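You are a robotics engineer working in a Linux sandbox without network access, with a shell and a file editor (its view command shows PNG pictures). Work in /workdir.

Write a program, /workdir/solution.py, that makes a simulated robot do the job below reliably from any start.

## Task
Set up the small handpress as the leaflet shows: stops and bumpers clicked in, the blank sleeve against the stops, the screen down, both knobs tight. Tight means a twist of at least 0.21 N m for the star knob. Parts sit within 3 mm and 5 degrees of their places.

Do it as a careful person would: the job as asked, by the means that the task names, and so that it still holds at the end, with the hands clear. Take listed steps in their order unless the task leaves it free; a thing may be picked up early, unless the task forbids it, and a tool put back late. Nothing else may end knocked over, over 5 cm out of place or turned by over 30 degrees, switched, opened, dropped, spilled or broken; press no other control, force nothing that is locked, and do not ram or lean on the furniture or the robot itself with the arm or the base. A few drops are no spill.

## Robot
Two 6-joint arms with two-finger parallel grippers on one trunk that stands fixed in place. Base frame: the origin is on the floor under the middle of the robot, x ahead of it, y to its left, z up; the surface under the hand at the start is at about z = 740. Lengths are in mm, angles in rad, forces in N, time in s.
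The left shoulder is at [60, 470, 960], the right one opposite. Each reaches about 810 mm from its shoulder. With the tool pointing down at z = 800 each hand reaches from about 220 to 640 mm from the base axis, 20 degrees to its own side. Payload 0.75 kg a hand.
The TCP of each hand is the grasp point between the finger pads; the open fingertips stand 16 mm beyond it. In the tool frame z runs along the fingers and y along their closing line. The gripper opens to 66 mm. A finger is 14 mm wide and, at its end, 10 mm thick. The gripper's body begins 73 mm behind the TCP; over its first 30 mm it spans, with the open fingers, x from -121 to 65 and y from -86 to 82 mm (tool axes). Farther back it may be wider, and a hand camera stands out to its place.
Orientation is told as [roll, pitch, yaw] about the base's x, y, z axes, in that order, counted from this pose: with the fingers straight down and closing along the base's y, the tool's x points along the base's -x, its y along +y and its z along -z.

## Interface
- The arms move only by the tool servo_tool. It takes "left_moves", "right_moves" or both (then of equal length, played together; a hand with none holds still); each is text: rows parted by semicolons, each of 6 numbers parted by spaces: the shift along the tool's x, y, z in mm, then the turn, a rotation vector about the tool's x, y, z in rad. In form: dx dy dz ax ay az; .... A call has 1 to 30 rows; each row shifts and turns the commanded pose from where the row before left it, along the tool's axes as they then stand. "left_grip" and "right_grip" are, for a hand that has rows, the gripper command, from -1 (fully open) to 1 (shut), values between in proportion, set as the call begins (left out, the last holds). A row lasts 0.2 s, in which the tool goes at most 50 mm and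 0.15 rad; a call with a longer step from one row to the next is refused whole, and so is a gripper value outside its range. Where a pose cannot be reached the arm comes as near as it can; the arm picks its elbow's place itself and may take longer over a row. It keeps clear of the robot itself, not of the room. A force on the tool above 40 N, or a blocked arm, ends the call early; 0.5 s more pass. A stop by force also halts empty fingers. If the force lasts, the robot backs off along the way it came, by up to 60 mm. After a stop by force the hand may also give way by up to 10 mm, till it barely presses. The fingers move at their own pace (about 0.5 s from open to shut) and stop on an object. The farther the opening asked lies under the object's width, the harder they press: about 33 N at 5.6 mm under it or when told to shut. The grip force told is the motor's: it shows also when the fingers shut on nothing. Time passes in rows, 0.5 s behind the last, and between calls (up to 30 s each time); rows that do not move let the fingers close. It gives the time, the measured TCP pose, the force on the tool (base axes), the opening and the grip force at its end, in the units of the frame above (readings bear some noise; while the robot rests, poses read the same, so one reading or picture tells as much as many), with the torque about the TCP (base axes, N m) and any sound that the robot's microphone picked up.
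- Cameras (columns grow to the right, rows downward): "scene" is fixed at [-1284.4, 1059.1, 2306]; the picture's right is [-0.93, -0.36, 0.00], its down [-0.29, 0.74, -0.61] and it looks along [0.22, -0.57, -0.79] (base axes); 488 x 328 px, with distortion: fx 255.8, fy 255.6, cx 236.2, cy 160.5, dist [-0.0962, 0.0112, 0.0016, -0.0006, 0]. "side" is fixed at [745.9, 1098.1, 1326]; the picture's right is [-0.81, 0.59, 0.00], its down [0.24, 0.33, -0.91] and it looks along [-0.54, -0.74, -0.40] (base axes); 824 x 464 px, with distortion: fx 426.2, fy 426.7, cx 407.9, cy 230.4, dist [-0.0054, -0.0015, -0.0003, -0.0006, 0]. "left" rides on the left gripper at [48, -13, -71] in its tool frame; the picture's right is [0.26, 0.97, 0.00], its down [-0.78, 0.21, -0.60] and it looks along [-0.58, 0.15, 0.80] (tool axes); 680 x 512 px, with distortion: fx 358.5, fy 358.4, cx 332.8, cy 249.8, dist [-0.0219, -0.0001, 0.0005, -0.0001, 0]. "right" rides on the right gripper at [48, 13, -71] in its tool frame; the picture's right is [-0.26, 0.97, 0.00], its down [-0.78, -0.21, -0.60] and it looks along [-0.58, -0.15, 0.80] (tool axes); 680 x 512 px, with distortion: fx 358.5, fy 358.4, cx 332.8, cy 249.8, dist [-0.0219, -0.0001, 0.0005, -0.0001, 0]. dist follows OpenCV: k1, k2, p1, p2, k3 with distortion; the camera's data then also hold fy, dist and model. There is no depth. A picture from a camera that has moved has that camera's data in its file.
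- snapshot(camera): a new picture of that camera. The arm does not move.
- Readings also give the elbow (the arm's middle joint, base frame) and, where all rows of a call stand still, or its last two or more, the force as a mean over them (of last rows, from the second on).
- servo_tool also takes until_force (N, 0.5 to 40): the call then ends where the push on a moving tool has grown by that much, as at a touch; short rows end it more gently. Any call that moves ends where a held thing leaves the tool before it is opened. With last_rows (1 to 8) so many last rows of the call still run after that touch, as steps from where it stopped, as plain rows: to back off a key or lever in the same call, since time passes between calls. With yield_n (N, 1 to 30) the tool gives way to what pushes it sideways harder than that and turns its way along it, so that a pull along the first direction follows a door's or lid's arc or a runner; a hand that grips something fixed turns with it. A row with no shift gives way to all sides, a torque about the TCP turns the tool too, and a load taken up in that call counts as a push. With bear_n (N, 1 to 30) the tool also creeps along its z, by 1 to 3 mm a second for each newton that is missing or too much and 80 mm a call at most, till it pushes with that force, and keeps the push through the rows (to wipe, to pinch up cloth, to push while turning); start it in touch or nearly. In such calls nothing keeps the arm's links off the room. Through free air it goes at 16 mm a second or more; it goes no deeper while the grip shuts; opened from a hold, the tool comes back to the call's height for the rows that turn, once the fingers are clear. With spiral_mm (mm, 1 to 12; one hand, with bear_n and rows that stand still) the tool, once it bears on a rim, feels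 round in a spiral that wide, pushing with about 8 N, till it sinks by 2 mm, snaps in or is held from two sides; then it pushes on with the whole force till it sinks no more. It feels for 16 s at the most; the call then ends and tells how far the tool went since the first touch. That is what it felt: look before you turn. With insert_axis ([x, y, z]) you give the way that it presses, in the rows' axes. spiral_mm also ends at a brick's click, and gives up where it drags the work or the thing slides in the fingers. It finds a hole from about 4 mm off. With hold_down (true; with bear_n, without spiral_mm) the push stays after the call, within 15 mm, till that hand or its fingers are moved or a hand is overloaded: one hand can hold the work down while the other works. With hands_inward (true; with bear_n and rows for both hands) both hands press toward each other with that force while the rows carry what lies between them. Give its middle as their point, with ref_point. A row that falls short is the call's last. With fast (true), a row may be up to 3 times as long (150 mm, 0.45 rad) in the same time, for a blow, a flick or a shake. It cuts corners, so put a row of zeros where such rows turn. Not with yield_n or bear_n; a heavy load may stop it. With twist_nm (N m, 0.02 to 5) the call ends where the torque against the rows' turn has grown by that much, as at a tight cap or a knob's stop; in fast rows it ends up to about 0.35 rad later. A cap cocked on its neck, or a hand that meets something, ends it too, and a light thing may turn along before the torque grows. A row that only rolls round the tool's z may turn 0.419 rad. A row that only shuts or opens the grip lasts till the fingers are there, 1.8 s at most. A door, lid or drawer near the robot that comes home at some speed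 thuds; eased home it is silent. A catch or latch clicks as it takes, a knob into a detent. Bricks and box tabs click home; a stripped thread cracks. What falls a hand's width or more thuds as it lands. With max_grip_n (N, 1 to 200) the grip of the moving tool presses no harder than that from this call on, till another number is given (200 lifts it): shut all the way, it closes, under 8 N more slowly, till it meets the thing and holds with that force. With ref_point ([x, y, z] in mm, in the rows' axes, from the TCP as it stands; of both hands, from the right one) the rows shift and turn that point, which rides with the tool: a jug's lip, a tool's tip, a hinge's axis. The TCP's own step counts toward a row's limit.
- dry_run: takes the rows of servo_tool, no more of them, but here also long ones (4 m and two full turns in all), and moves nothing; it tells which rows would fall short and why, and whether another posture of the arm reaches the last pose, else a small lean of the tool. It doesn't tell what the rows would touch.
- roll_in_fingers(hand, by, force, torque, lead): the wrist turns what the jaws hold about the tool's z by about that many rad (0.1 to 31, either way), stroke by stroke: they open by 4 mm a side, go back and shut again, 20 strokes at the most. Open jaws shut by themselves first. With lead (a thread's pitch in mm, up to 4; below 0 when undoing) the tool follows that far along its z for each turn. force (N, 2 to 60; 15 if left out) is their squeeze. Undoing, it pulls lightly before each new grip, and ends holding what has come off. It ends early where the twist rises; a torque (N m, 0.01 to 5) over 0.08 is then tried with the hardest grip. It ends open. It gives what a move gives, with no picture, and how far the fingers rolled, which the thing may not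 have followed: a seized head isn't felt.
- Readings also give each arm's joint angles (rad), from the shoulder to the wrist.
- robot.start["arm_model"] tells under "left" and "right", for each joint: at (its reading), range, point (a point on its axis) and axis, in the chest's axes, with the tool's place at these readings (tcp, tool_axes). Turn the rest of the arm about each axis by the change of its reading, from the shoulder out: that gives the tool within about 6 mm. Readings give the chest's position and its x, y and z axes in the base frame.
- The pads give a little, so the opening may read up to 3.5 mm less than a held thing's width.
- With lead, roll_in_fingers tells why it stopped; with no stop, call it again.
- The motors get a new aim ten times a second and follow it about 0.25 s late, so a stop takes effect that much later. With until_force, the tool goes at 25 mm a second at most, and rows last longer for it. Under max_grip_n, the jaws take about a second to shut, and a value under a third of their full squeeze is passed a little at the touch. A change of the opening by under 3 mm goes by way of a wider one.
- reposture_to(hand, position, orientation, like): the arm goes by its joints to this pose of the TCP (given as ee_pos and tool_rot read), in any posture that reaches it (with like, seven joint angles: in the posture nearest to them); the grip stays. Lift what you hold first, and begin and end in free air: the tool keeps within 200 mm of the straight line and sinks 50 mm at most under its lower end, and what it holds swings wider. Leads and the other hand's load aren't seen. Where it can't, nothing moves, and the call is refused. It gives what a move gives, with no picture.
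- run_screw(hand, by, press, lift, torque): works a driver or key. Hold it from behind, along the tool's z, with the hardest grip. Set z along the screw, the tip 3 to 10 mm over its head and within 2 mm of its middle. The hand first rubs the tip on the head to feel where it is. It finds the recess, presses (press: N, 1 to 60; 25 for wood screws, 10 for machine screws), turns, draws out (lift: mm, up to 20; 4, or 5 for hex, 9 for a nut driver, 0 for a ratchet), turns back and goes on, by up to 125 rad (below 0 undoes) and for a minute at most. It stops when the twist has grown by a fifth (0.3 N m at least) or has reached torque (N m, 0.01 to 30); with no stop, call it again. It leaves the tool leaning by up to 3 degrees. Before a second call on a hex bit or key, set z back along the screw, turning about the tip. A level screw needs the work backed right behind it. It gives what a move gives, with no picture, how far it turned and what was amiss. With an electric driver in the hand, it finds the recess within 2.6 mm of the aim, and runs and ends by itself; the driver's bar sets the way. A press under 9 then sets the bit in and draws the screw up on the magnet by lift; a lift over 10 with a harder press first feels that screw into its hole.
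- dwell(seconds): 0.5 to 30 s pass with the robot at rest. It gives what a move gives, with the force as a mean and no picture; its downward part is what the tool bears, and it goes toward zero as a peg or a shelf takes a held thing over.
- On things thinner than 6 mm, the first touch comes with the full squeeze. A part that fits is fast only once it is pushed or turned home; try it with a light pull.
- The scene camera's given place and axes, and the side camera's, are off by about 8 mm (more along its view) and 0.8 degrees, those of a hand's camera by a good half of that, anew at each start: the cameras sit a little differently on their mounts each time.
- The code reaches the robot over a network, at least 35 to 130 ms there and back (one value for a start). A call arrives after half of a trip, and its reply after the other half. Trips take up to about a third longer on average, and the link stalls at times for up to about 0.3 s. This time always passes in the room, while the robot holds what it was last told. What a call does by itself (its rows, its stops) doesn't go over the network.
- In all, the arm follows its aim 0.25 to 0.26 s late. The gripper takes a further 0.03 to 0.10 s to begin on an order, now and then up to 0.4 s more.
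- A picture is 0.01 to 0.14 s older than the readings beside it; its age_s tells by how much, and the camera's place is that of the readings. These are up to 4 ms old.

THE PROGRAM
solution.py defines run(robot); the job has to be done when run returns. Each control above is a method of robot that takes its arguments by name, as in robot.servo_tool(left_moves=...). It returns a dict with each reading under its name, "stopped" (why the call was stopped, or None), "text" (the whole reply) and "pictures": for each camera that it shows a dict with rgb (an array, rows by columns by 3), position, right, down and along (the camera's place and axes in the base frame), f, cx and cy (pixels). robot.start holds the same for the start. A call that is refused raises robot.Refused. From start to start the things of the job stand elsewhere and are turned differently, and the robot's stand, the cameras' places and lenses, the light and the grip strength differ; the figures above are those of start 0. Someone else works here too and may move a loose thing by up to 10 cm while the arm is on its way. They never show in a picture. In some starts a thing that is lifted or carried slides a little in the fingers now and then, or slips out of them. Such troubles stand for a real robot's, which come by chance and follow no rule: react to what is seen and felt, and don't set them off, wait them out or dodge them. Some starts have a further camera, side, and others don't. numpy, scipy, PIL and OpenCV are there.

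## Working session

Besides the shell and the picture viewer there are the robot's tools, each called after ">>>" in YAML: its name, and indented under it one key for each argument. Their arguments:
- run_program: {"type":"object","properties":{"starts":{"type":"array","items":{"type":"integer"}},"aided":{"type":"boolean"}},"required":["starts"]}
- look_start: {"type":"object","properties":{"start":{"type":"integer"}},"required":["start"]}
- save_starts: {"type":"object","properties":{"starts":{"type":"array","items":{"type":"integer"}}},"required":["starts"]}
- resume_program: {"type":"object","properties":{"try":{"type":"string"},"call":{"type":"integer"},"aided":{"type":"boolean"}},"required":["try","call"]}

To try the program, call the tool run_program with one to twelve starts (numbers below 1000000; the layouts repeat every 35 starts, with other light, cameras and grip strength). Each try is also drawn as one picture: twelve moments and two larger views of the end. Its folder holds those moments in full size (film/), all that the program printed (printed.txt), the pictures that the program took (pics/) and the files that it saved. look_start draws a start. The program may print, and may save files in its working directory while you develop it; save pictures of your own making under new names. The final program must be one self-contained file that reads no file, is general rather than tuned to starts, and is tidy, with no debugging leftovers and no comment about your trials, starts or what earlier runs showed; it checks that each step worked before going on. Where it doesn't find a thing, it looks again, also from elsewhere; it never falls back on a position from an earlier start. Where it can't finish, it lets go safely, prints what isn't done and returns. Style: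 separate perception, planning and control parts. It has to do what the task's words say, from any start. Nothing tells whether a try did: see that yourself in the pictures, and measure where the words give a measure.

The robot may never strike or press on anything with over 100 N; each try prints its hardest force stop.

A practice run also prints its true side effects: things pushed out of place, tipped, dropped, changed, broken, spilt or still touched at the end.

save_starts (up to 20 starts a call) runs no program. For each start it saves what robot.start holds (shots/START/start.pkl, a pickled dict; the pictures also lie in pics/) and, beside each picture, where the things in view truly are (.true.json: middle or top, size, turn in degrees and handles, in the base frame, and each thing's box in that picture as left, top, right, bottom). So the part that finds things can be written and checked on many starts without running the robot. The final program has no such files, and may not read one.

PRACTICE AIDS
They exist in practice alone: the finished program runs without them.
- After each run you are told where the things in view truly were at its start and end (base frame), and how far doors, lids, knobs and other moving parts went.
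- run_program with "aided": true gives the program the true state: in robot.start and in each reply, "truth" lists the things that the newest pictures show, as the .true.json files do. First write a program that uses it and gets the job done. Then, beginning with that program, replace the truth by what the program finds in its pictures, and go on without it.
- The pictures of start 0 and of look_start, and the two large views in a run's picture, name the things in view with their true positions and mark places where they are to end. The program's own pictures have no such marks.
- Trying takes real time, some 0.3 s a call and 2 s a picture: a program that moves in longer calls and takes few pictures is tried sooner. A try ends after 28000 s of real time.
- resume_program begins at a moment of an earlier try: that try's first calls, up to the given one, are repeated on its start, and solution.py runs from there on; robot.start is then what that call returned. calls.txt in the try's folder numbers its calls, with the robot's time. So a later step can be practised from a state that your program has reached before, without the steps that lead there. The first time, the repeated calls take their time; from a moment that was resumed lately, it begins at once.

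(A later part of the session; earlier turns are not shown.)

>>> run_program:
  starts: [55,56,59,60,61,63,65,66,67,68,177,74]

```text
start 55: the program ran to its end; ended at 1597 s after 895 calls; force stops 0; side effects: none; picture: runs/059_start55/film.png
truly, at the start (base frame, mm): press bed middle [472.0, 0.0, 761.0], turned -90.0 degrees; glass platen middle [471.0, 242.0, 762.0], turned -88.0 degrees; blank sleeve middle [462.0, -407.0, 759.0], turned 0.0 degrees; sleeve screen middle [507.0, 376.0, 768.0], turned 98.0 degrees; clamp jaw middle [664.0, -334.0, 744.0], turned 153.0 degrees; clamp jaw middle [447.0, -151.0, 744.0], turned -168.0 degrees; small squeegee middle [587.0, -295.0, 787.0], turned -90.0 degrees; register stop middle [313.0, -231.0, 754.0], turned -179.0 degrees; register stop middle [388.0, -159.0, 746.0], turned -172.0 degrees; register stop middle [432.0, -248.0, 754.0], turned -21.0 degrees; screen bumper middle [482.0, -205.0, 761.0], turned -90.0 degrees; screen bumper middle [540.0, -223.0, 755.0], turned 111.0 degrees; star knob middle [377.0, -265.0, 759.0], turned -90.0 degrees; star knob middle [342.0, -319.0, 759.0], turned -55.0 degrees; fittings board middle [462.0, -310.0, 754.0], turned -90.0 degrees; screen hinge middle [614.0, 25.0, 775.0], turned to -0.0 degrees (shut 0.0, open 65.0)
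truly, at the end (base frame, mm): press bed middle [432.0, 3.0, 761.0], turned -89.0 degrees; glass platen middle [422.0, 28.0, 765.0], turned -89.0 degrees; blank sleeve middle [421.0, 28.0, 771.0], turned -179.0 degrees; sleeve screen middle [427.0, 26.0, 786.0], turned -89.0 degrees; clamp jaw middle [574.0, -18.0, 796.0], turned -90.0 degrees; clamp jaw middle [573.0, 78.0, 796.0], turned -90.0 degrees; small squeegee middle [373.0, -89.0, 800.0], turned -179.0 degrees; star knob middle [570.0, 78.0, 816.0], turned -95.0 degrees; star knob middle [572.0, -18.0, 816.0], turned -61.0 degrees; screen board middle [468.0, 339.0, 749.0], turned -88.0 degrees; green t-shirt middle [498.0, 637.0, 766.0]; fittings board middle [462.0, -310.0, 754.0], turned -90.0 degrees
truly, parts that move: screen hinge turns from 0 (shut) to 65 (open) degrees: -0 at the start, -0 to -0 on the way, 0 at the end
The press is set up.

start 56: the program ran to its end; ended at 1898 s after 1168 calls; force stops 0; side effects: none; picture: runs/059_start56/film.png
truly, at the start (base frame, mm): press bed middle [522.0, 0.0, 761.0], turned -90.0 degrees; glass platen middle [525.0, 213.0, 762.0], turned -96.0 degrees; blank sleeve middle [512.0, -407.0, 759.0], turned 0.0 degrees; sleeve screen middle [500.0, 382.0, 768.0], turned 79.0 degrees; clamp jaw middle [488.0, -351.0, 752.0], turned 16.0 degrees; clamp jaw middle [336.0, -343.0, 749.0], turned -68.0 degrees; small squeegee middle [637.0, -295.0, 787.0], turned -90.0 degrees; register stop middle [305.0, 2.0, 746.0], turned -160.0 degrees; register stop middle [442.0, -152.0, 746.0], turned -136.0 degrees; register stop middle [487.0, -164.0, 746.0], turned -105.0 degrees; screen bumper middle [532.0, -205.0, 761.0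], turned -90.0 degrees; screen bumper middle [603.0, -160.0, 747.0], turned -58.0 degrees; star knob middle [447.0, -271.0, 759.0], turned -30.0 degrees; star knob middle [427.0, -333.0, 759.0], turned -90.0 degrees; fittings board middle [512.0, -310.0, 754.0], turned -90.0 degrees
truly, at the end (base frame, mm): press bed middle [476.0, 2.0, 761.0], turned -91.0 degrees; glass platen middle [466.0, 28.0, 765.0], turned -91.0 degrees; blank sleeve middle [466.0, 28.0, 771.0], turned 179.0 degrees; sleeve screen middle [470.0, 28.0, 786.0], turned -91.0 degrees; clamp jaw middle [617.0, -22.0, 796.0], turned -91.0 degrees; clamp jaw middle [618.0, 73.0, 796.0], turned -91.0 degrees; small squeegee middle [413.0, -87.0, 800.0], turned 179.0 degrees; register stop middle [551.0, 60.0, 768.0], turned -35.0 degrees; star knob middle [616.0, 73.0, 816.0], turned 42.0 degrees; star knob middle [614.0, -23.0, 816.0], turned -1.0 degrees; fittings board middle [511.0, -309.0, 754.0], turned -90.0 degrees; green t-shirt middle [548.0, 637.0, 766.0]; screen board middle [535.0, 310.0, 749.0], turned -96.0 degrees
truly, parts that move: screen hinge turns from 0 (shut) to 65 (open) degrees: -0 at the start, -0 to 0.1 on the way, 0 at the end
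The press is set up.

start 59: the program ran to its end; ended at 1642 s after 962 calls; force stops 0; side effects: none; picture: runs/059_start59/film.png
truly, at the start (base frame, mm): press bed middle [522.0, -50.0, 761.0], turned -90.0 degrees; glass platen middle [507.0, 150.0, 762.0], turned -91.0 degrees; blank sleeve middle [517.0, -460.0, 759.0], turned 1.0 degrees; sleeve screen middle [535.0, 322.0, 768.0], turned -83.0 degrees; clamp jaw middle [507.0, -541.0, 744.0], turned 94.0 degrees; clamp jaw middle [356.0, -390.0, 752.0], turned 172.0 degrees; small squeegee middle [639.0, -345.0, 787.0], turned -89.0 degrees; register stop middle [375.0, -225.0, 746.0], turned 40.0 degrees; register stop middle [480.0, -294.0, 754.0], turned 114.0 degrees; register stop middle [511.0, -198.0, 746.0], turned -24.0 degrees; screen bumper middle [529.0, -210.0, 747.0], turned -164.0 degrees; screen bumper middle [570.0, -226.0, 747.0], turned 12.0 degrees; star knob middle [408.0, -321.0, 759.0], turned 92.0 degrees; star knob middle [465.0, -342.0, 759.0], turned 11.0 degrees; screen board middle [509.0, 247.0, 749.0], turned -91.0 degrees; screen hinge middle [664.0, -25.0, 775.0], turned to -0.0 degrees (shut 0.0, open 65.0)
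truly, at the end (base frame, mm): press bed middle [468.0, -33.0, 761.0], turned -86.0 degrees; glass platen middle [456.0, -8.0, 765.0], turned -86.0 degrees; blank sleeve middle [455.0, -8.0, 771.0], turned 4.0 degrees; sleeve screen middle [461.0, -7.0, 786.0], turned -86.0 degrees; clamp jaw middle [605.0, 51.0, 796.0], turned -84.0 degrees; clamp jaw middle [612.0, -44.0, 796.0], turned -84.0 degrees; small squeegee middle [417.0, -126.0, 800.0], turned 5.0 degrees; register stop middle [538.0, 31.0, 768.0], turned 18.0 degrees; register stop middle [369.0, 18.0, 768.0], turned 103.0 degrees; screen bumper middle [318.0, -83.0, 769.0], turned -119.0 degrees; screen bumper middle [308.0, 44.0, 769.0], turned -1.0 degrees; star knob middle [608.0, -45.0, 816.0], turned -173.0 degrees; star knob middle [601.0, 51.0, 816.0], turned 96.0 degrees; fittings board middle [515.0, -363.0, 754.0], turned -89.0 degrees; green t-shirt middle [548.0, 588.0, 766.0]; screen board middle [509.0, 247.0, 749.0], turned -91.0 degrees
truly, parts that move: screen hinge turns from 0 (shut) to 65 (open) degrees: -0 at the start, -0 to 0.1 on the way, 0 at the end
The press is set up.

start 60: the program ran to its end; ended at 1929 s after 1110 calls; force stops 0; side effects: none; picture: runs/059_start60/film.png
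truly, at the start (base frame, mm): press bed middle [472.0, 0.0, 761.0], turned -90.0 degrees; glass platen middle [467.0, 216.0, 762.0], turned -90.0 degrees; blank sleeve middle [462.0, -407.0, 759.0], turned 0.0 degrees; sleeve screen middle [485.0, 404.0, 768.0], turned -94.0 degrees; clamp jaw middle [667.0, -306.0, 744.0], turned -106.0 degrees; clamp jaw middle [492.0, -335.0, 760.0], turned -90.0 degrees; small squeegee middle [587.0, -295.0, 787.0], turned -90.0 degrees; register stop middle [302.0, -248.0, 754.0], turned 147.0 degrees; register stop middle [390.0, -185.0, 754.0], turned -14.0 degrees; register stop middle [469.0, -156.0, 746.0], turned 30.0 degrees; screen bumper middle [482.0, -205.0, 761.0], turned -90.0 degrees; screen bumper middle [586.0, -209.0, 755.0], turned 33.0 degrees; star knob middle [377.0, -265.0, 759.0], turned -90.0 degrees; star knob middle [433.0, -285.0, 759.0], turned -129.0 degrees; fittings board middle [462.0, -310.0, 754.0], turned -90.0 degrees; screen hinge middle [614.0, 25.0, 775.0], turned to -0.0 degrees (shut 0.0, open 65.0)
truly, at the end (base frame, mm): press bed middle [429.0, 2.0, 761.0], turned -89.0 degrees; glass platen middle [418.0, 27.0, 765.0], turned -89.0 degrees; blank sleeve middle [418.0, 28.0, 771.0], turned -179.0 degrees; sleeve screen middle [423.0, 27.0, 786.0], turned -89.0 degrees; clamp jaw middle [571.0, -20.0, 796.0], turned -92.0 degrees; clamp jaw middle [569.0, 77.0, 796.0], turned -91.0 degrees; small squeegee middle [371.0, -88.0, 800.0], turned -179.0 degrees; register stop middle [282.0, 26.0, 768.0], turned 153.0 degrees; register stop middle [333.0, 60.0, 768.0], turned -13.0 degrees; screen bumper middle [274.0, 89.0, 769.0], turned 13.0 degrees; screen bumper middle [275.0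, -39.0, 769.0], turned 80.0 degrees; star knob middle [568.0, -19.0, 816.0], turned 103.0 degrees; star knob middle [567.0, 77.0, 816.0], turned -97.0 degrees; fittings board middle [423.0, -309.0, 754.0], turned -90.0 degrees; screen board middle [467.0, 313.0, 749.0], turned -90.0 degrees; green t-shirt middle [498.0, 637.0, 766.0]
truly, parts that move: screen hinge turns from 0 (shut) to 65 (open) degrees: -0 at the start, -0 to -0 on the way, 0 at the end
The press is set up.

start 61: the program ran to its end; ended at 1586 s after 901 calls; force stops 0; side effects: none; picture: runs/059_start61/film.png
truly, at the start (base frame, mm): press bed middle [472.0, 0.0, 761.0], turned -90.0 degrees; glass platen middle [488.0, 242.0, 762.0], turned -85.0 degrees; blank sleeve middle [440.0, -430.0, 759.0], turned -4.0 degrees; sleeve screen middle [477.0, 381.0, 768.0], turned -85.0 degrees; clamp jaw middle [474.0, -368.0, 760.0], turned 77.0 degrees; clamp jaw middle [644.0, -307.0, 748.0], turned -147.0 degrees; small squeegee middle [574.0, -328.0, 787.0], turned -94.0 degrees; register stop middle [344.0, -163.0, 746.0], turned 24.0 degrees; register stop middle [376.0, -223.0, 760.0], turned -94.0 degrees; register stop middle [388.0, -160.0, 746.0], turned 10.0 degrees; screen bumper middle [487.0, -161.0, 747.0], turned 105.0 degrees; screen bumper middle [521.0, -254.0, 755.0], turned -80.0 degrees; star knob middle [366.0, -282.0, 759.0], turned -94.0 degrees; star knob middle [390.0, -339.0, 759.0], turned -34.0 degrees; fittings board middle [448.0, -334.0, 754.0], turned -94.0 degrees; screen hinge middle [614.0, 25.0, 775.0], turned to -0.0 degrees (shut 0.0, open 65.0)
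truly, at the end (base frame, mm): press bed middle [431.0, 5.0, 761.0], turned -89.0 degrees; glass platen middle [421.0, 29.0, 765.0], turned -89.0 degrees; blank sleeve middle [421.0, 30.0, 771.0], turned -179.0 degrees; sleeve screen middle [425.0, 30.0, 786.0], turned -89.0 degrees; clamp jaw middle [572.0, 79.0, 796.0], turned -90.0 degrees; clamp jaw middle [574.0, -16.0, 796.0], turned -91.0 degrees; small squeegee middle [371.0, -86.0, 800.0], turned -180.0 degrees; star knob middle [571.0, -16.0, 816.0], turned 2.0 degrees; star knob middle [569.0, 80.0, 816.0], turned 9.0 degrees; fittings board middle [449.0, -334.0, 754.0], turned -94.0 degrees; green t-shirt middle [498.0, 638.0, 766.0]; screen board middle [481.0, 339.0, 749.0], turned -85.0 degrees
truly, parts that move: screen hinge turns from 0 (shut) to 65 (open) degrees: -0 at the start, -0 to -0 on the way, -0 at the end
The press is set up.

start 63: the program ran to its end; ended at 1642 s after 963 calls; force stops 0; side effects: none; picture: runs/059_start63/film.png
truly, at the start (base frame, mm): press bed middle [472.0, 0.0, 761.0], turned -90.0 degrees; glass platen middle [473.0, 233.0, 762.0], turned -86.0 degrees; blank sleeve middle [462.0, -407.0, 759.0], turned 0.0 degrees; sleeve screen middle [465.0, 372.0, 768.0], turned -86.0 degrees; clamp jaw middle [461.0, -271.0, 758.0], turned 111.0 degrees; clamp jaw middle [403.0, -493.0, 744.0], turned -18.0 degrees; small squeegee middle [587.0, -295.0, 787.0], turned -90.0 degrees; register stop middle [305.0, -165.0, 746.0], turned 123.0 degrees; register stop middle [394.0, -149.0, 746.0], turned 172.0 degrees; register stop middle [452.0, -157.0, 746.0], turned -51.0 degrees; screen bumper middle [502.0, -144.0, 747.0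], turned 179.0 degrees; screen bumper middle [532.0, -141.0, 747.0], turned -18.0 degrees; star knob middle [322.0, -230.0, 759.0], turned -24.0 degrees; star knob middle [377.0, -333.0, 759.0], turned -90.0 degrees; fittings board middle [462.0, -310.0, 754.0], turned -90.0 degrees; screen hinge middle [614.0, 25.0, 775.0], turned to -0.0 degrees (shut 0.0, open 65.0)
truly, at the end (base frame, mm): press bed middle [426.0, -3.0, 761.0], turned -90.0 degrees; glass platen middle [416.0, 22.0, 765.0], turned -90.0 degrees; blank sleeve middle [416.0, 23.0, 771.0], turned 180.0 degrees; sleeve screen middle [420.0, 23.0, 786.0], turned -90.0 degrees; clamp jaw middle [568.0, 70.0, 796.0], turned -89.0 degrees; clamp jaw middle [569.0, -26.0, 796.0], turned -89.0 degrees; small squeegee middle [367.0, -93.0, 800.0], turned 180.0 degrees; star knob middle [565.0, -26.0, 816.0], turned -92.0 degrees; star knob middle [565.0, 70.0, 816.0], turned -47.0 degrees; screen board middle [467.0, 330.0, 749.0], turned -86.0 degrees; green t-shirt middle [498.0, 638.0, 766.0]; fittings board middle [462.0, -310.0, 754.0], turned -90.0 degrees
truly, parts that move: screen hinge turns from 0 (shut) to 65 (open) degrees: -0 at the start, -0 to 0.1 on the way, 0 at the end
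The press is set up.

start 65: the program ran to its end; ended at 2620 s after 1540 calls; force stops 0; side effects: none; picture: runs/059_start65/film.png
truly, at the start (base frame, mm): press bed middle [472.0, 50.0, 761.0], turned -90.0 degrees; glass platen middle [464.0, 288.0, 762.0], turned -86.0 degrees; blank sleeve middle [482.0, -356.0, 759.0], turned 0.0 degrees; sleeve screen middle [453.0, 426.0, 768.0], turned -86.0 degrees; clamp jaw middle [448.0, -441.0, 744.0], turned 21.0 degrees; clamp jaw middle [645.0, -332.0, 752.0], turned 167.0 degrees; small squeegee middle [607.0, -243.0, 787.0], turned -90.0 degrees; register stop middle [407.0, -96.0, 746.0], turned 24.0 degrees; register stop middle [451.0, -154.0, 760.0], turned -90.0 degrees; screen bumper middle [502.0, -114.0, 747.0], turned -136.0 degrees; screen bumper middle [551.0, -154.0, 761.0], turned -90.0 degrees; star knob middle [411.0, -202.0, 759.0], turned 136.0 degrees; star knob middle [397.0, -282.0, 759.0], turned -90.0 degrees; fittings board middle [482.0, -259.0, 754.0], turned -90.0 degrees; screen hinge middle [614.0, 75.0, 775.0], turned to -0.0 degrees (shut 0.0, open 65.0); screen board middle [457.0, 385.0, 749.0], turned -86.0 degrees
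truly, at the end (base frame, mm): press bed middle [432.0, 57.0, 761.0], turned -87.0 degrees; glass platen middle [422.0, 81.0, 765.0], turned -87.0 degrees; blank sleeve middle [421.0, 81.0, 771.0], turned 3.0 degrees; sleeve screen middle [426.0, 81.0, 786.0], turned -87.0 degrees; clamp jaw middle [570.0, 137.0, 796.0], turned -89.0 degrees; clamp jaw middle [576.0, 41.0, 796.0], turned -88.0 degrees; small squeegee middle [376.0, -36.0, 800.0], turned -177.0 degrees; star knob middle [568.0, 137.0, 816.0], turned -169.0 degrees; star knob middle [572.0, 41.0, 816.0], turned -173.0 degrees; screen board middle [457.0, 385.0, 749.0], turned -86.0 degrees; green t-shirt middle [498.0, 687.0, 766.0]; fittings board middle [480.0, -261.0, 754.0], turned -90.0 degrees
truly, parts that move: screen hinge turns from 0 (shut) to 65 (open) degrees: -0 at the start, -0 to 0.5 on the way, 0 at the end
The press is set up.

start 66: the program ran to its end; ended at 1845 s after 1098 calls; force stops 0; side effects: none; picture: runs/059_start66/film.png
truly, at the start (base frame, mm): press bed middle [472.0, 50.0, 761.0], turned -90.0 degrees; glass platen middle [462.0, 263.0, 762.0], turned -90.0 degrees; blank sleeve middle [469.0, -374.0, 759.0], turned -3.0 degrees; sleeve screen middle [462.0, 402.0, 768.0], turned -90.0 degrees; clamp jaw middle [330.0, -275.0, 752.0], turned -38.0 degrees; clamp jaw middle [659.0, -270.0, 748.0], turned -134.0 degrees; small squeegee middle [600.0, -268.0, 787.0], turned -93.0 degrees; register stop middle [371.0, -100.0, 746.0], turned -113.0 degrees; register stop middle [345.0, -112.0, 746.0], turned -5.0 degrees; register stop middle [419.0, -106.0, 746.0], turned 149.0 degrees; screen bumper middle [501.0, -140.0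, 747.0], turned 118.0 degrees; screen bumper middle [570.0, -145.0, 747.0], turned 25.0 degrees; star knob middle [409.0, -225.0, 759.0], turned -2.0 degrees; star knob middle [388.0, -296.0, 759.0], turned -93.0 degrees; fittings board middle [474.0, -277.0, 754.0], turned -93.0 degrees; screen hinge middle [614.0, 75.0, 775.0], turned to -0.0 degrees (shut 0.0, open 65.0)
truly, at the end (base frame, mm): press bed middle [435.0, 53.0, 761.0], turned -89.0 degrees; glass platen middle [424.0, 79.0, 765.0], turned -89.0 degrees; blank sleeve middle [424.0, 78.0, 771.0], turned 1.0 degrees; sleeve screen middle [429.0, 79.0, 786.0], turned -89.0 degrees; clamp jaw middle [576.0, 129.0, 796.0], turned -89.0 degrees; clamp jaw middle [577.0, 33.0, 796.0], turned -89.0 degrees; small squeegee middle [378.0, -37.0, 800.0], turned -179.0 degrees; star knob middle [573.0, 128.0, 816.0], turned 80.0 degrees; star knob middle [574.0, 32.0, 816.0], turned -28.0 degrees; screen board middle [462.0, 360.0, 749.0], turned -90.0 degrees; fittings board middle [433.0, -276.0, 754.0], turned -94.0 degrees; green t-shirt middle [498.0, 688.0, 766.0]
truly, parts that move: screen hinge turns from 0 (shut) to 65 (open) degrees: -0 at the start, -0 to 0.1 on the way, 0 at the end
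The press is set up.

start 67: the program ran to its end; ended at 1594 s after 908 calls; force stops 0; side effects: none; picture: runs/059_start67/film.png
truly, at the start (base frame, mm): press bed middle [472.0, -100.0, 761.0], turned -90.0 degrees; glass platen middle [473.0, 131.0, 762.0], turned -83.0 degrees; blank sleeve middle [462.0, -507.0, 759.0], turned 0.0 degrees; sleeve screen middle [457.0, 269.0, 768.0], turned -83.0 degrees; clamp jaw middle [441.0, -428.0, 752.0], turned -99.0 degrees; clamp jaw middle [637.0, -379.0, 751.0], turned -168.0 degrees; small squeegee middle [587.0, -395.0, 787.0], turned -90.0 degrees; register stop middle [447.0, -269.0, 746.0], turned 3.0 degrees; screen bumper middle [482.0, -305.0, 761.0], turned -90.0 degrees; screen bumper middle [563.0, -289.0, 755.0], turned 64.0 degrees; star knob middle [377.0, -365.0, 759.0], turned -90.0 degrees; star knob middle [377.0, -433.0, 759.0], turned -90.0 degrees; fittings board middle [462.0, -410.0, 754.0], turned -90.0 degrees; screen board middle [462.0, 227.0, 749.0], turned -83.0 degrees; screen hinge middle [614.0, -75.0, 775.0], turned to -0.0 degrees (shut 0.0, open 65.0)
truly, at the end (base frame, mm): press bed middle [428.0, -95.0, 761.0], turned -89.0 degrees; glass platen middle [418.0, -69.0, 765.0], turned -89.0 degrees; blank sleeve middle [418.0, -69.0, 771.0], turned 1.0 degrees; sleeve screen middle [423.0, -72.0, 786.0], turned -88.0 degrees; clamp jaw middle [569.0, -20.0, 796.0], turned -86.0 degrees; clamp jaw middle [571.0, -115.0, 796.0], turned -90.0 degrees; small squeegee middle [369.0, -186.0, 800.0], turned -179.0 degrees; star knob middle [566.0, -20.0, 816.0], turned 4.0 degrees; star knob middle [568.0, -116.0, 816.0], turned -33.0 degrees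; green t-shirt middle [498.0, 537.0, 766.0]; fittings board middle [460.0, -410.0, 754.0], turned -89.0 degrees; screen board middle [462.0, 227.0, 749.0], turned -83.0 degrees
truly, parts that move: screen hinge turns from 0 (shut) to 65 (open) degrees: -0 at the start, -0 to 0.3 on the way, 0 at the end
The press is set up.

start 68: the program ran to its end; ended at 6992 s after 3587 calls; force stops 0; side effects: none; picture: runs/059_start68/film.png
truly, at the start (base frame, mm): press bed middle [472.0, -50.0, 761.0], turned -90.0 degrees; glass platen middle [479.0, 156.0, 762.0], turned -93.0 degrees; blank sleeve middle [467.0, -461.0, 759.0], turned 1.0 degrees; sleeve screen middle [507.0, 316.0, 768.0], turned 79.0 degrees; clamp jaw middle [635.0, -367.0, 748.0], turned 91.0 degrees; clamp jaw middle [300.0, -215.0, 747.0], turned -85.0 degrees; small squeegee middle [591.0, -347.0, 787.0], turned -89.0 degrees; register stop middle [384.0, -260.0, 760.0], turned -89.0 degrees; register stop middle [413.0, -202.0, 746.0], turned -136.0 degrees; screen bumper middle [490.0, -223.0, 747.0], turned -115.0 degrees; screen bumper middle [553.0, -217.0, 747.0], turned -63.0 degrees; star knob middle [380.0, -320.0, 759.0], turned -89.0 degrees; star knob middle [303.0, -399.0, 759.0], turned -124.0 degrees; fittings board middle [466.0, -364.0, 754.0], turned -89.0 degrees; screen board middle [484.0, 253.0, 749.0], turned -93.0 degrees; screen hinge middle [614.0, -25.0, 775.0], turned to -0.0 degrees (shut 0.0, open 65.0)
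truly, at the end (base frame, mm): press bed middle [429.0, -48.0, 761.0], turned -90.0 degrees; glass platen middle [419.0, -23.0, 765.0], turned -90.0 degrees; blank sleeve middle [418.0, -22.0, 771.0], turned 0.0 degrees; sleeve screen middle [424.0, -22.0, 786.0], turned -90.0 degrees; clamp jaw middle [572.0, -70.0, 796.0], turned -90.0 degrees; clamp jaw middle [572.0, 25.0, 796.0], turned -90.0 degrees; small squeegee middle [591.0, -347.0, 787.0], turned -89.0 degrees; star knob middle [535.0, -62.0, 794.0], turned 89.0 degrees; star knob middle [303.0, -399.0, 759.0], turned -124.0 degrees; green t-shirt middle [498.0, 587.0, 766.0]; fittings board middle [466.0, -364.0, 754.0], turned -89.0 degrees; screen board middle [484.0, 253.0, 749.0], turned -93.0 degrees
truly, parts that move: screen hinge turns from 0 (shut) to 65 (open) degrees: -0 at the start, -0 to 0.5 on the way, -0 at the end
Stopped: the knob is not to be found. Not fitted: knob, knob, squeegee

start 177: the program ran to its end; ended at 1998 s after 1227 calls; force stops 1, the hardest at 42 N; side effects: none; picture: runs/059_start177/film.png
truly, at the start (base frame, mm): press bed middle [522.0, 100.0, 761.0], turned -90.0 degrees; glass platen middle [511.0, 333.0, 762.0], turned -85.0 degrees; blank sleeve middle [503.0, -318.0, 759.0], turned -2.0 degrees; sleeve screen middle [500.0, 472.0, 768.0], turned -85.0 degrees; clamp jaw middle [477.0, -184.0, 752.0], turned -7.0 degrees; clamp jaw middle [697.0, -181.0, 748.0], turned 43.0 degrees; small squeegee middle [631.0, -210.0, 787.0], turned -92.0 degrees; register stop middle [323.0, -57.0, 746.0], turned -64.0 degrees; register stop middle [438.0, -61.0, 746.0], turned -44.0 degrees; register stop middle [462.0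, -133.0, 754.0], turned -4.0 degrees; screen bumper middle [511.0, -59.0, 747.0], turned -116.0 degrees; screen bumper middle [627.0, -124.0, 755.0], turned 116.0 degrees; star knob middle [422.0, -174.0, 759.0], turned -92.0 degrees; star knob middle [343.0, -210.0, 759.0], turned -47.0 degrees; fittings board middle [506.0, -221.0, 754.0], turned -92.0 degrees; screen hinge middle [664.0, 125.0, 775.0], turned to -0.0 degrees (shut 0.0, open 65.0)
truly, at the end (base frame, mm): press bed middle [481.0, 107.0, 761.0], turned -86.0 degrees; glass platen middle [469.0, 132.0, 765.0], turned -86.0 degrees; blank sleeve middle [468.0, 132.0, 771.0], turned 4.0 degrees; sleeve screen middle [473.0, 132.0, 786.0], turned -86.0 degrees; clamp jaw middle [617.0, 190.0, 796.0], turned -85.0 degrees; clamp jaw middle [624.0, 95.0, 796.0], turned -86.0 degrees; small squeegee middle [426.0, 12.0, 800.0], turned -176.0 degrees; star knob middle [614.0, 190.0, 816.0], turned -37.0 degrees; screen board middle [504.0, 430.0, 749.0], turned -85.0 degrees; fittings board middle [490.0, -224.0, 754.0], turned -94.0 degrees; green t-shirt middle [548.0, 737.0, 766.0]
truly, parts that move: screen hinge turns from 0 (shut) to 65 (open) degrees: -0 at the start, -0 to -0 on the way, -0 at the end
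The press is set up.

start 74: the program ran to its end; ended at 1569 s after 904 calls; force stops 0; side effects: none; picture: runs/059_start74/film.png
truly, at the start (base frame, mm): press bed middle [472.0, -100.0, 761.0], turned -90.0 degrees; glass platen middle [458.0, 134.0, 762.0], turned -89.0 degrees; blank sleeve middle [462.0, -507.0, 759.0], turned 0.0 degrees; sleeve screen middle [449.0, 332.0, 768.0], turned 89.0 degrees; clamp jaw middle [286.0, -360.0, 748.0], turned 41.0 degrees; clamp jaw middle [659.0, -383.0, 744.0], turned -99.0 degrees; small squeegee middle [587.0, -395.0, 787.0], turned -90.0 degrees; screen bumper middle [490.0, -261.0, 747.0], turned 1.0 degrees; screen bumper middle [572.0, -286.0, 755.0], turned -90.0 degrees; star knob middle [379.0, -353.0, 759.0], turned 138.0 degrees; star knob middle [377.0, -433.0, 759.0], turned -90.0 degrees; screen board middle [457.0, 231.0, 749.0], turned -89.0 degrees; fittings board middle [462.0, -410.0, 754.0], turned -90.0 degrees; screen hinge middle [614.0, -75.0, 775.0], turned to -0.0 degrees (shut 0.0, open 65.0)
truly, at the end (base frame, mm): press bed middle [428.0, -103.0, 761.0], turned -92.0 degrees; glass platen middle [418.0, -77.0, 765.0], turned -92.0 degrees; blank sleeve middle [418.0, -77.0, 771.0], turned -1.0 degrees; sleeve screen middle [423.0, -78.0, 786.0], turned -91.0 degrees; clamp jaw middle [572.0, -34.0, 796.0], turned -95.0 degrees; clamp jaw middle [569.0, -130.0, 796.0], turned -91.0 degrees; small squeegee middle [364.0, -191.0, 800.0], turned 178.0 degrees; star knob middle [569.0, -34.0, 816.0], turned -125.0 degrees; star knob middle [566.0, -130.0, 816.0], turned -11.0 degrees; fittings board middle [462.0, -410.0, 754.0], turned -90.0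 degrees; green t-shirt middle [498.0, 537.0, 766.0]; screen board middle [457.0, 231.0, 749.0], turned -89.0 degrees
truly, parts that move: screen hinge turns from 0 (shut) to 65 (open) degrees: -0 at the start, -0 to 0.7 on the way, 0 at the end
The press is set up.
```

```bash
cd /workdir; python3 final.py; for s in 55 56 59 60 61 63 65 66 67 68 177 74; do echo "== $s $(tail -1 runs/059_start$s/log.txt) $(stat -c %y runs/059_start$s/log.txt | cut -c12-19)"; grep SETBACK runs/059_start$s/log.txt | cut -c1-150; done; grep -n "leg knob" runs/059_start68/log.txt | head
```

```text
unused in is_red {'yellow', 'light'}
unused in is_green {'yellow', 'light'}
unused in hold {'a', 'g'}
used once: []
undefined: set()
3190 lines
== 55 END 13 t 1597.4 peak MB 356.744 cpu 203.596482687 04:49:10
== 56 END 13 t 1898.5 peak MB 372.568 cpu 240.524908839 04:56:47
SETBACK Failure('the stop does not go in') t 250 150 
SETBACK Failure('the bumper is not where it was') t 539 339 
SETBACK Failure('the jaw slipped from the fingers') t 861 551 
== 59 END 13 t 1642.1 peak MB 435.408 cpu 252.274319783 04:51:22
SETBACK Failure('the fingers lost their hold') t 435 272 
SETBACK Failure('the screen has slid in the fingers') t 529 339 
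SETBACK Failure('the knob is not where it was') t 849 561 
== 60 END 13 t 1929.3 peak MB 360.588 cpu 224.946621044 04:58:26
SETBACK Failure('the screen has slid in the fingers') t 620 386 
== 61 END 13 t 1585.5 peak MB 439.028 cpu 228.783319317 04:46:46
SETBACK Failure('the jaw is not where it was') t 628 389 
SETBACK Failure('the knob is not where it was') t 895 554 
SETBACK Failure('the left arm was held back') t 1560 885 
== 63 END 13 t 1642.2 peak MB 416.524 cpu 232.206821556 04:48:11
SETBACK Failure('the jaw is not where it was') t 651 416 
== 65 END 13 t 2619.5 peak MB 433.92 cpu 307.945954 05:12:57
SETBACK Failure("a pose is out of the right arm's reach") t 289 179 
SETBACK Failure('the right arm was held back') t 314 191 
SETBACK Failure('the stop does not go in') t 456 277 
SETBACK Failure('the stop does not go in') t 583 358 
SETBACK Failure('the right arm cannot rise from a pose') t 716 431 
SETBACK Failure('the stop does not go in') t 903 552 
SETBACK Failure('the fingers missed the stop') t 1084 663 
SETBACK Failure('the fingers missed the stop') t 1129 688 
== 66 END 13 t 1845.2 peak MB 432.604 cpu 233.694243548 04:53:47
SETBACK Failure('the fingers missed the stop') t 350 231 
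== 67 END 13 t 1593.6 peak MB 415.408 cpu 233.215556343 04:49:38
SETBACK Failure('the stop is not where it was') t 225 131 
SETBACK Failure('the bumper is not where it was') t 399 256 
SETBACK Failure('the jaw is not where it was') t 769 499 
== 68 END 10 t 6991.8 peak MB 496.064 cpu 2433.698047924 07:09:31
SETBACK Failure('the bumper is not where it was') t 674 362 
SETBACK Failure('the screen sticks on the studs') t 918 524 
SETBACK Failure('the knob is not to be found') t 1577 870 
SETBACK Failure('the knob is not to be found') t 2000 1072 
SETBACK Failure('the knob is not to be found') t 2826 1479 
SETBACK Failure('the knob is not to be found') t 3676 1919 
SETBACK Failure('the knob is not to be found') t 4098 2142 
SETBACK Failure('the knob is not to be found') t 4486 2340 
SETBACK Failure('the knob is not to be found') t 4876 2541 
SETBACK Failure('the knob is not to be found') t 5637 2916 
SETBACK Failure('the knob is not to be found') t 5730 2965 
SETBACK Failure('the knob is not to be found') t 6566 3377 
SETBACK Failure('the knob is not to be found') t 6959 3581 
== 177 END 13 t 1998.5 peak MB 473.372 cpu 334.418007145 04:57:56
SETBACK Failure('the platen does not go into the recess') t 208 107 
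SETBACK Failure('the fingers missed the bumper') t 550 352 
SETBACK Failure('the fingers missed the bumper') t 588 378 
== 74 END 13 t 1569.4 peak MB 437.304 cpu 201.575954333 04:47:04
SETBACK Failure('the bumper does not go in') t 422 275 
252:leg knob [ 385.55 -320.7   747.04] 2.9   t 1363
255:leg knob [ 386.09 -324.34  777.43] 1.6 held  t 1383
267:leg knob [549.87 -62.2  793.2 ] inf   t 1472
282:leg knob [549.86 -62.02 792.99] inf   t 1679
289:leg knob [549.69 -61.81 795.01] inf   t 1786
296:leg knob [549.62 -62.26 793.61] inf   t 1894
311:leg knob [549.89 -61.68 793.16] inf   t 2103
318:leg knob [549.61 -61.26 794.01] inf   t 2209
325:leg knob [549.45 -62.14 793.86] inf   t 2315
332:leg knob [550.75 -59.13 793.33] inf   t 2420
```

```bash
cd /workdir; n=$(grep -n "leg knob" runs/059_start68/log.txt | head -1 | cut -d: -f1); tail -n +$n runs/059_start68/log.txt | cut -c1-200 | head -70; ls runs/059_start68/ | grep knob | tr '\n' ' '
```

```text
leg knob [ 385.55 -320.7   747.04] 2.9   t 1363
  reach knob right tilt 50 61.5 [ 1.13 -2.35  0.19 -0.17 -0.07 -0.14] 0.55
  inhand [ 0.37 -0.16  0.17 -0.01 -1.56  0.1 ] 0.47 open 29.8
leg knob [ 386.09 -324.34  777.43] 1.6 held  t 1383
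  inhand [ 0.03 -0.08 -0.02  0.06  0.19 -0.34] 0.44 open 29.8
  bed [ 1.17  4.64 -0.79  0.04  0.03 -0.38] 0.42
   stud [ 0.1   0.07  0.    0.1  -0.09  0.07] 0.36
  tap 0 2 [0. 0.] [-0.95  0.24] [-1.43 -0.11  0.26] [-1.55 -0.32  0.28]
   tied? [-0.97 -0.15  0.1 ]
  found knob right 0 [-2.95 -1.73 -0.04] 0.00 [ 0.37  0.82 -0.44]
  bed [-1.85 -5.02  1.23 -0.04 -0.07  0.37] 0.63
  recognise knob 0.11 [ 6.49  0.18 -9.12 -0.39  1.28 97.47]
  search knob 0.32 [548. -64. 800.] t91 y-171 0.22 [569. 125. 772.] t180 y178 0.10 [572.  30. 805.] t0 y180
  search knob 0.58 [550. -62. 793.] t91 y-172 0.12 [572.  32. 804.] t0 y-172
  miss knob [-20.22 -89.41 -12.3   -2.06 -90.29  -0.  ]
leg knob [549.87 -62.2  793.2 ] inf   t 1472
  aside inf
  push knob [-14.    24.25   0.  ]
  bed [ 0.5  -0.35 -0.77  0.03  0.12  0.09] 0.63
  recognise knob 0.12 [-3.28  0.89 -0.12  0.    0.    3.8 ]
  search knob 0.35 [533. -62. 780.] t10 y62 0.20 [414. -98. 784.] t90 y-89 0.20 [546. 114. 767.] t90 y-9
  search knob 0.41 [536. -60. 775.] t0 y60 0.29 [ 725. -196.  754.] t90 y-92 0.13 [534. -37. 795.] t91 y-167
SETBACK Failure('the knob is not to be found') t 1577 870 
  recognise bed 0.68 [ 0.63 -0.19  0.77 -0.06  0.02 -0.27]
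  bed [-0.09 -0.09 -0.59 -0.14 -0.    0.14] 0.72
  bed [-0.9   0.66  0.16  0.15  0.01 -0.03] 0.59
  recognise knob 0.13 [-3.42  1.13  0.68 -0.    0.    4.14]
  search knob 0.48 [550. -60. 795.] t87 y-169 0.20 [580. 108. 767.] t90 y167 0.09 [536. -38. 794.] t91 y-172
  search knob 0.59 [550. -62. 793.] t91 y-171 0.34 [ 293. -401.  766.] t65 y-5 0.26 [ 322. -396.  772.] t54 y-64
  miss knob [-20.38 -89.08 -11.89  -1.31 -90.46  -0.  ]
leg knob [549.86 -62.02 792.99] inf   t 1679
  aside inf
  push knob [-14.    24.25   0.  ]
  bed [ 0.33 -0.31 -0.11 -0.01  0.02  0.13] 0.62
  recognise knob 0.16 [ -2.93   1.52  -0.58 -39.78  -1.42   5.02]
  search knob 0.38 [536. -63. 777.] t8 y62 0.19 [ 413. -101.  782.] t54 y-86 0.19 [545. 112. 768.] t90 y-8
  search knob 0.52 [550. -62. 795.] t92 y-173 0.35 [ 726. -229.  755.] t90 y94 0.21 [ 319. -414.  768.] t52 y79
leg knob [549.69 -61.81 795.01] inf   t 1786
  aside inf
  push knob [-14.    24.25   0.  ]
  bed [ 0.32  0.32 -0.32  0.01 -0.03 -0.03] 0.56
  recognise knob 0.11 [-3.64  2.17  1.29  0.    0.    3.43]
  search knob 0.37 [535. -60. 779.] t0 y62 0.18 [578. 125. 767.] t90 y-155 0.10 [536. -37. 794.] t92 y-174
  search knob 0.54 [550. -62. 794.] t90 y178 0.15 [535. -37. 795.] t92 y-169
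leg knob [549.62 -62.26 793.61] inf   t 1894
  aside inf
  push knob [-14.    24.25   0.  ]
  bed [-0.91 -0.27  0.48  0.02  0.01 -0.09] 0.55
  recognise knob 0.11 [ -3.15  -0.37  -0.63 -19.88   0.79  -0.49]
  search knob 0.37 [534. -64. 779.] t9 y59 0.19 [580. 108. 766.] t90 y166 0.10 [537. -38. 792.] t90 y174
  search knob 0.37 [548. -57. 787.] t59 y-150 0.29 [ 726. -196.  755.] t90 y-92 0.12 [534. -37. 797.] t90 y-180
SETBACK Failure('the knob is not to be found') t 2000 1072 
  recognise bed 0.67 [ 1.07 -0.32  0.15 -0.15  0.07 -0.06]
  bed [ 0.1  -0.05 -0.47 -0.17  0.1   0.12] 0.71
  bed [-1.38  0.47  0.48  0.2  -0.09 -0.  ] 0.57
  recognise knob 0.14 [-3.    1.96 -1.35 -0.    0.    3.64]
  search knob 0.37 [550. -62. 784.] t51 y-172 0.23 [580. 112. 767.] t90 y170 0.10 [537. -37. 792.] t90 y177
  search knob 0.61 [550. -62. 793.] t91 y-171 0.25 [ 312. -398.  777.] t54 y-3 0.18 [535. -36. 792.] t90 y-175
  miss knob [-19.89 -88.68 -11.94  -1.12 -90.6   -0.  ]
leg knob [549.89 -61.68 793.16] inf   t 2103
  aside inf
  push knob [-14.    24.25   0.  ]
  bed [ 0.26  0.1  -0.05 -0.03 -0.02 -0.03] 0.59
  recognise knob 0.16 [ -3.08   1.76  -0.31 -39.76  -1.65   4.97]
  search knob 0.36 [534. -64. 779.] t13 y63 0.21 [537. -59. 809.] t90 y-120 0.21 [580. 113. 767.] t90 y172
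  search knob 0.52 [550. -61. 794.] t90 y-180 0.34 [ 726. -230.  754.] t90 y94 0.21 [ 312. -414.  775.] t54 y55
leg knob [549.61 -61.26 794.01] inf   t 2209
  aside inf
  push knob [-14.    24.25   0.  ]
  bed [ 0.68 -0.07 -0.19  0.01  0.04  0.16] 0.61
o050_knob.jpg o051_knob.jpg o052_find_knob.jpg o053_find_knob.jpg o054_find_knob.jpg o055_find_knob.jpg o056_find_knob.jpg o057_find_knob.jpg o059_find_knob.jpg o060_find_knob.jpg o061_find_knob.jpg o062_find_knob.jpg o063_find_knob.jpg o064_find_knob.jpg o065_find_knob.jpg o066_find_knob.jpg o067_find_knob.jpg o068_find_knob.jpg o069_find_knob.jpg o070_find_knob.jpg o072_find_knob.jpg o073_find_knob.jpg o074_find_knob.jpg o075_find_knob.jpg o076_find_knob.jpg o077_find_knob.jpg o078_find_knob.jpg o079_find_knob.jpg o080_find_knob.jpg o081_find_knob.jpg o082_find_knob.jpg o083_find_knob.jpg o084_find_knob.jpg o085_find_knob.jpg o086_find_knob.jpg o087_find_knob.jpg o088_find_knob.jpg o089_find_knob.jpg o090_find_knob.jpg o091_find_knob.jpg o092_find_knob.jpg o093_find_knob.jpg o094_find_knob.jpg o095_find_knob.jpg o097_find_knob.jpg o098_find_knob.jpg o099_find_knob.jpg o100_find_knob.jpg o101_find_knob.jpg o102_find_knob.jpg o103_find_knob.jpg o104_find_knob.jpg o105_find_knob.jpg o106_find_knob.jpg o107_find_knob.jpg o108_find_knob.jpg o109_find_knob.jpg o110_find_knob.jpg o111_find_knob.jpg o112_find_knob.jpg o113_find_knob.jpg o114_find_knob.jpg o115_find_knob.jpg o116_find_knob.jpg o117_find_knob.jpg o118_find_knob.jpg o119_find_knob.jpg o120_find_knob.jpg o121_find_knob.jpg o122_find_knob.jpg o123_find_knob.jpg o124_find_knob.jpg o126_find_knob.jpg o127_find_knob.jpg o128_find_knob.jpg o129_find_knob.jpg o130_find_knob.jpg o131_find_knob.jpg o132_find_knob.jpg o133_find_knob.jpg o134_find_knob.jpg o135_find_knob.jpg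 o136_find_knob.jpg o137_find_knob.jpg o138_find_knob.jpg o139_find_knob.jpg o141_find_knob.jpg o142_find_knob.jpg o143_find_knob.jpg o144_find_knob.jpg o145_find_knob.jpg o146_find_knob.jpg o147_find_knob.jpg o148_find_knob.jpg o149_find_knob.jpg o150_find_knob.jpg o151_find_knob.jpg o152_find_knob.jpg o154_find_knob.jpg o155_find_knob.jpg o156_find_knob.jpg o157_find_knob.jpg o158_find_knob.jpg o159_find_knob.jpg o160_find_knob.jpg o161_find_knob.jpg o162_find_knob.jpg o163_find_knob.jpg o164_find_knob.jpg o165_find_knob.jpg o167_find_knob.jpg o168_find_knob.jpg o169_find_knob.jpg o170_find_knob.jpg o171_find_knob.jpg o172_find_knob.jpg o173_find_knob.jpg o174_find_knob.jpg o175_find_knob.jpg o176_find_knob.jpg o177_find_knob.jpg o178_find_knob.jpg o179_find_knob.jpg o180_find_knob.jpg o181_find_knob.jpg o182_find_knob.jpg o183_find_knob.jpg o184_find_knob.jpg o185_find_knob.jpg o186_find_knob.jpg o187_find_knob.jpg o188_find_knob.jpg o189_find_knob.jpg o191_find_knob.jpg o192_find_knob.jpg o193_find_knob.jpg o195_find_knob.jpg o196_find_knob.jpg o197_find_knob.jpg o198_find_knob.jpg o199_find_knob.jpg o200_find_knob.jpg o201_find_knob.jpg o202_find_knob.jpg o203_find_knob.jpg o204_find_knob.jpg o205_find_knob.jpg o206_find_knob.jpg o207_find_knob.jpg o208_find_knob.jpg o209_find_knob.jpg o210_find_knob.jpg o211_find_knob.jpg o212_find_knob.jpg o213_find_knob.jpg o214_find_knob.jpg o215_find_knob.jpg o216_find_knob.jpg o217_find_knob.jpg o218_find_knob.jpg o220_find_knob.jpg o221_find_knob.jpg o222_find_knob.jpg o223_find_knob.jpg o224_find_knob.jpg o225_find_knob.jpg o226_find_knob.jpg o227_find_knob.jpg o228_find_knob.jpg o229_find_knob.jpg o230_find_knob.jpg o231_find_knob.jpg 
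```

```bash
cd /workdir; sed -n '/    def knob(self/,/    def squeegee/p' src/56_fitting.py; sed -n '/    def watch(self/,/    def platen/p' src/56_fitting.py; grep -h -B1 "   stud" runs/05[569]_start*/log.txt | grep -v "^--" | awk '{printf "%s:%s ", $1, $NF} END{print ""}' | fold -w 200; grep -n TROUBLES src/00*.py src/50*.py | head -3
```

```text
    def knob(self, arm, hold, local):
        """Set the knob on its stud and turn it till the thread holds it."""
        height, point = STUD_TOP + 1 - local[2, 3], arm.grasp[:3, 3]
        stud, score = self.scene.find_stud(hold.pose, [self.approach(arm, local, height + 12, wary=False)])
        if score < 0.3 and not self.scene.bed.fresh:
            raise Failure("the stud is not where it was")
        local = pose(carry(inverse(self.scene.bed.pose), stud), local[:3, :3])

        def turn(angle, force):
            start = arm.tool
            self.mover.bear(arm, [turned(start, -part * Z, carry(start, point))
                                  for part in np.linspace(0, angle, int(angle / 0.09) + 2)[1:]], -force * Z, point)

        def catches():
            start = arm.tool
            turn(0.5, 2.5)
            if self.mover.is_tied(arm, point):
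                return True
            self.mover.line(arm, shifted(start, 6 * Z))
            return False

        self.insert(arm, local, height, 0 * Z, 3.0, 2.5, 1.2, catches)
        turn(hold.arc - 0.5, 0.5)
        self.hands.release(arm, hold.opening)

    def run_down(self, thing, seat):
        """Turn a knob down till it is tight. Where the jaw under it has crept askew, undo it and set that right."""
        scene = self.scene
        jaw = min(scene.all(JAW), key=lambda other: gap(other.pose, thing.pose))
        while True:
            Turner(self.hands, thing, seat).tighten()
            views = self.scout.locate(thing, [thing.pose, scene.bed.pose @ seat])
            if not self.is_in(thing, seat) or scene.miss(thing, seat)[2] > 2.5:
                raise Failure("the knob has stopped short of its jaw")
            skew = scene.skew(jaw, views)
            if abs(skew) < 3.7 * DEG or self.undoings == 3:
                return True
            self.undoings += 1
            Turner(self.hands, thing, seat).loosen()
            jaw.pose = scene.bed.pose @ jaw.seat @ level(0, 0, 0, skew)
            self.square(jaw, jaw.seat)
            self.scout.locate(thing, [thing.pose])
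    def watch(self, arm, spot):
        """Let the other hand's camera find the held thing and the bed, where the thing blocks its own hand's view."""
        scene, thing, other = self.scene, arm.held, self.rig.other(arm)
        views = [view for swing, elevation in ((20, 50), (-20, 33))
                 if (view := self.scout.observe(other, carry(scene.bed.pose, spot), 230, elevation, swing))]
        if not views:
            return
        if not (scene.refit_bed(views) or scene.bed.fresh):
            raise Failure("the bed is not where it was")
        for view in views:
            scene.anchor(view)
        score = scene.refit(thing, views, (2, 2, 2, 0.03, 0.03, 0.02), (8, 6, 4, 2, 2))
        log("   watched", len(views), twist_between(arm.tool @ arm.grasp, thing.pose) * [1, 1, 1, 57, 57, 57], "%.2f" % score)
        if score > 0.35:
            arm.grasp = inverse(arm.tool) @ thing.pose
        thing.pose = arm.tool @ arm.grasp

    def insert(self, arm, local, height, tip, depth, force, capture, test=None):
        """Feel for the way in with a point of the held thing, which first touches a height over its seat."""
        T, point = self.tool_for(arm, local, height), carry(arm.grasp, tip)
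        sight = unit(carry(T, point) - (arm.tool @ arm.eye.mount)[:3, 3])
        self.mover.line(arm, self.mover.swung(arm, T, point, 6))
        if not self.mover.seek(arm, T, point, sight, depth, force, capture, 11, test):
            raise Failure(f"the {arm.held.kind.name} does not go in")

    def sink(self, arm, local, height, force):
        """Lower the held thing straight to a height over its seat. Returns how high over the seat it stays."""
        point, goal = arm.grasp[:3, 3], (self.scene.bed.pose @ local)[2, 3]
        start, way = arm.tool, max(arm.held.place[2] - goal - height, 0.0)
        poses = [shifted(start, -drop * Z) for drop in np.linspace(0, way, int(way / 4) + 2)[1:]]
        self.mover.bear(arm, poses, -0.3 * force * Z, point)
        for _ in range(3):
            left = arm.held.place[2] - goal - height
            if left < 0.7 or self.mover.lower(arm, point, min(left, 3.0), force) < 0.3:
                break
        return arm.held.place[2] - goal

    def platen(self, arm, hold, local):
bed:0.40 stud:0.65 bed:0.40 stud:0.53 bed:0.50 stud:0.43 bed:0.09 stud:0.29 bed:0.08 stud:0.47 bed:0.32 stud:0.67 bed:0.78 stud:0.59 bed:0.72 stud:0.72 bed:0.73 stud:0.66 bed:0.53 stud:0.58 bed:0.19 s
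tud:0.61 bed:0.38 stud:0.63 bed:0.51 stud:0.59 bed:0.38 stud:0.66 bed:0.41 stud:0.55 bed:0.36 stud:0.63 bed:0.53 stud:0.64 bed:0.51 stud:0.68 bed:0.45 stud:0.60 bed:0.64 stud:0.68 bed:0.49 stud:0.56 b
ed:0.58 stud:0.65 bed:0.50 stud:0.63 bed:0.58 stud:0.66 bed:0.37 stud:0.60 bed:0.58 stud:0.63 bed:0.56 stud:0.63 bed:0.57 stud:0.63 bed:0.58 stud:0.66 bed:0.59 stud:0.74 bed:0.49 stud:0.54 bed:0.64 st
ud:0.69 bed:0.53 stud:0.62 bed:0.61 stud:0.66 bed:0.47 stud:0.66 bed:0.59 stud:0.71 bed:0.44 stud:0.59 bed:0.68 stud:0.68 bed:0.53 stud:0.57 bed:0.60 stud:0.64 bed:0.52 stud:0.55 bed:0.49 stud:0.67 be
d:0.50 stud:0.60 bed:0.62 stud:0.65 bed:0.38 stud:0.46 bed:0.63 stud:0.66 bed:0.50 stud:0.67 bed:0.55 stud:0.67 bed:0.55 stud:0.65 bed:0.55 stud:0.65 bed:0.54 stud:0.62 bed:0.60 stud:0.69 bed:0.60 stu
d:0.56 bed:0.57 stud:0.61 bed:0.54 stud:0.61 bed:0.53 stud:0.62 bed:0.51 stud:0.62 bed:0.67 stud:0.66 bed:0.42 stud:0.36 bed:0.46 stud:0.61 bed:0.71 stud:0.76 
src/00_head.py:30:TROUBLES = (Failure, ValueError, cv2.error)     # the last two come of pictures that show too little
```

```bash
cd /workdir; python3 mont.py v/a.png 2 0.6 runs/059_start68/o052_find_knob.jpg runs/059_start68/o053_find_knob.jpg; grep -h "^  bed" runs/05[569]_start*/log.txt | tr -d '[]' | awk '{d=sqrt($2*$2+$3*$3); if ($NF<0.5 && $NF>0.4) {n++; if (d>2.5) print}} END{print n, NR}'; sed -n '/^class Rig/,/def look/p' src/50_control.py | head -70
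```

```text
  bed -2.81  3.84 -2.74 -0.03  0.14  1.08 0.46
  bed -0.47 -3.51 -0.28  0.09  0.02  0.05 0.49
  bed  0.47 -3.38  0.91  0.06 -0.11  0.39 0.44
  bed  1.17  4.64 -0.79  0.04  0.03 -0.38 0.42
  bed  3.14  0.57  0.35 -0.01  0.    0.26 0.46
32 1500
class Rig:
    """Both arms, and the calls that move them."""

    ROW_SHIFT, ROW_TURN, ROWS = 48.0, 0.145, 30

    def __init__(self, robot):
        self.robot = robot
        self.sounds = []
        self.left, self.right = self.arms = [Arm(name, robot.start) for name in HANDS]
        for arm in self.arms:
            self.sync(arm)

    def other(self, arm):
        return self.right if arm is self.left else self.left

    def call(self, control, **arguments):
        try:
            return getattr(self.robot, control)(**arguments)
        except self.robot.Refused as refusal:
            for arm in self.arms:
                arm.aim, arm.astray = arm.q + arm.sag, True
            raise Failure(f"the robot refused a move ({refusal})") from None

    def heard(self, sound):
        return any(sound in line for line in self.sounds)

    def take_in(self, reply):
        for arm in self.arms:
            arm.read(reply)
            if arm.held:
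                arm.held.pose = arm.tool @ arm.grasp
        self.reply = reply
        self.sounds += [line for line in reply["text"].splitlines() if line.startswith("heard")]
        return reply["stopped"]

    def sync(self, arm):
        """Tie the record of an arm's aim to its true command again, without moving it."""
        arm.aim, arm.lean, arm.astray = arm.q + arm.sag, np.zeros(6), False
        T = arm.chain.forward(arm.aim)
        angles = Rotation.from_matrix(T[:3, :3] @ DOWN).as_euler("xyz")
        with contextlib.suppress(Failure):
            self.take_in(self.call("reposture_to", hand=arm.name, position=T[:3, 3].tolist(),
                                   orientation=angles.tolist(), like=np.insert(arm.q, 2, 0).tolist()))

    def send(self, aims, openings=None, **options):
        """Play joint aims, one list for each arm that moves. Returns why it stopped early, if it did."""
        arms = list(aims)
        steps = [[arm.aim for arm in arms]]
        for goals in zip(*aims.values()):
            starts = steps[-1]
            twists = np.array([twist_between(arm.chain.forward(a), arm.chain.forward(b))
                               for arm, a, b in zip(arms, starts, goals)])
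            count = int(max(np.linalg.norm(twists[:, :3], axis=1).max() / self.ROW_SHIFT,
                            np.linalg.norm(twists[:, 3:], axis=1).max() / self.ROW_TURN) * 1.02) + 1
            steps += [[a + (b - a) * (i + 1) / count for a, b in zip(starts, goals)] for i in range(count)]
        for first in range(0, len(steps) - 1, self.ROWS):
            chunk, call = steps[first:first + self.ROWS + 1], dict(options)
            for k, arm in enumerate(arms):
                poses = [arm.chain.forward(step[k]) for step in chunk]
                rows = [inverse(a) @ b for a, b in zip(poses, poses[1:])]
                call[arm.name + "_moves"] = ";".join(
                    " ".join(f"{x:.6f}" for x in (*row[:3, 3], *rotvec(row))) for row in rows)
                arm.aim = chunk[-1][k]
                if openings and arm in openings:
                    call[arm.name + "_grip"] = float(np.clip(1 - 2 * openings[arm] / FULL_OPENING, -1, 1))
            stopped = self.take_in(self.call("servo_tool", **call))
            if stopped:
                for arm in arms:
                    arm.aim, arm.lean, arm.astray = arm.q + arm.sag, np.zeros(6), True
            for arm in arms:
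```

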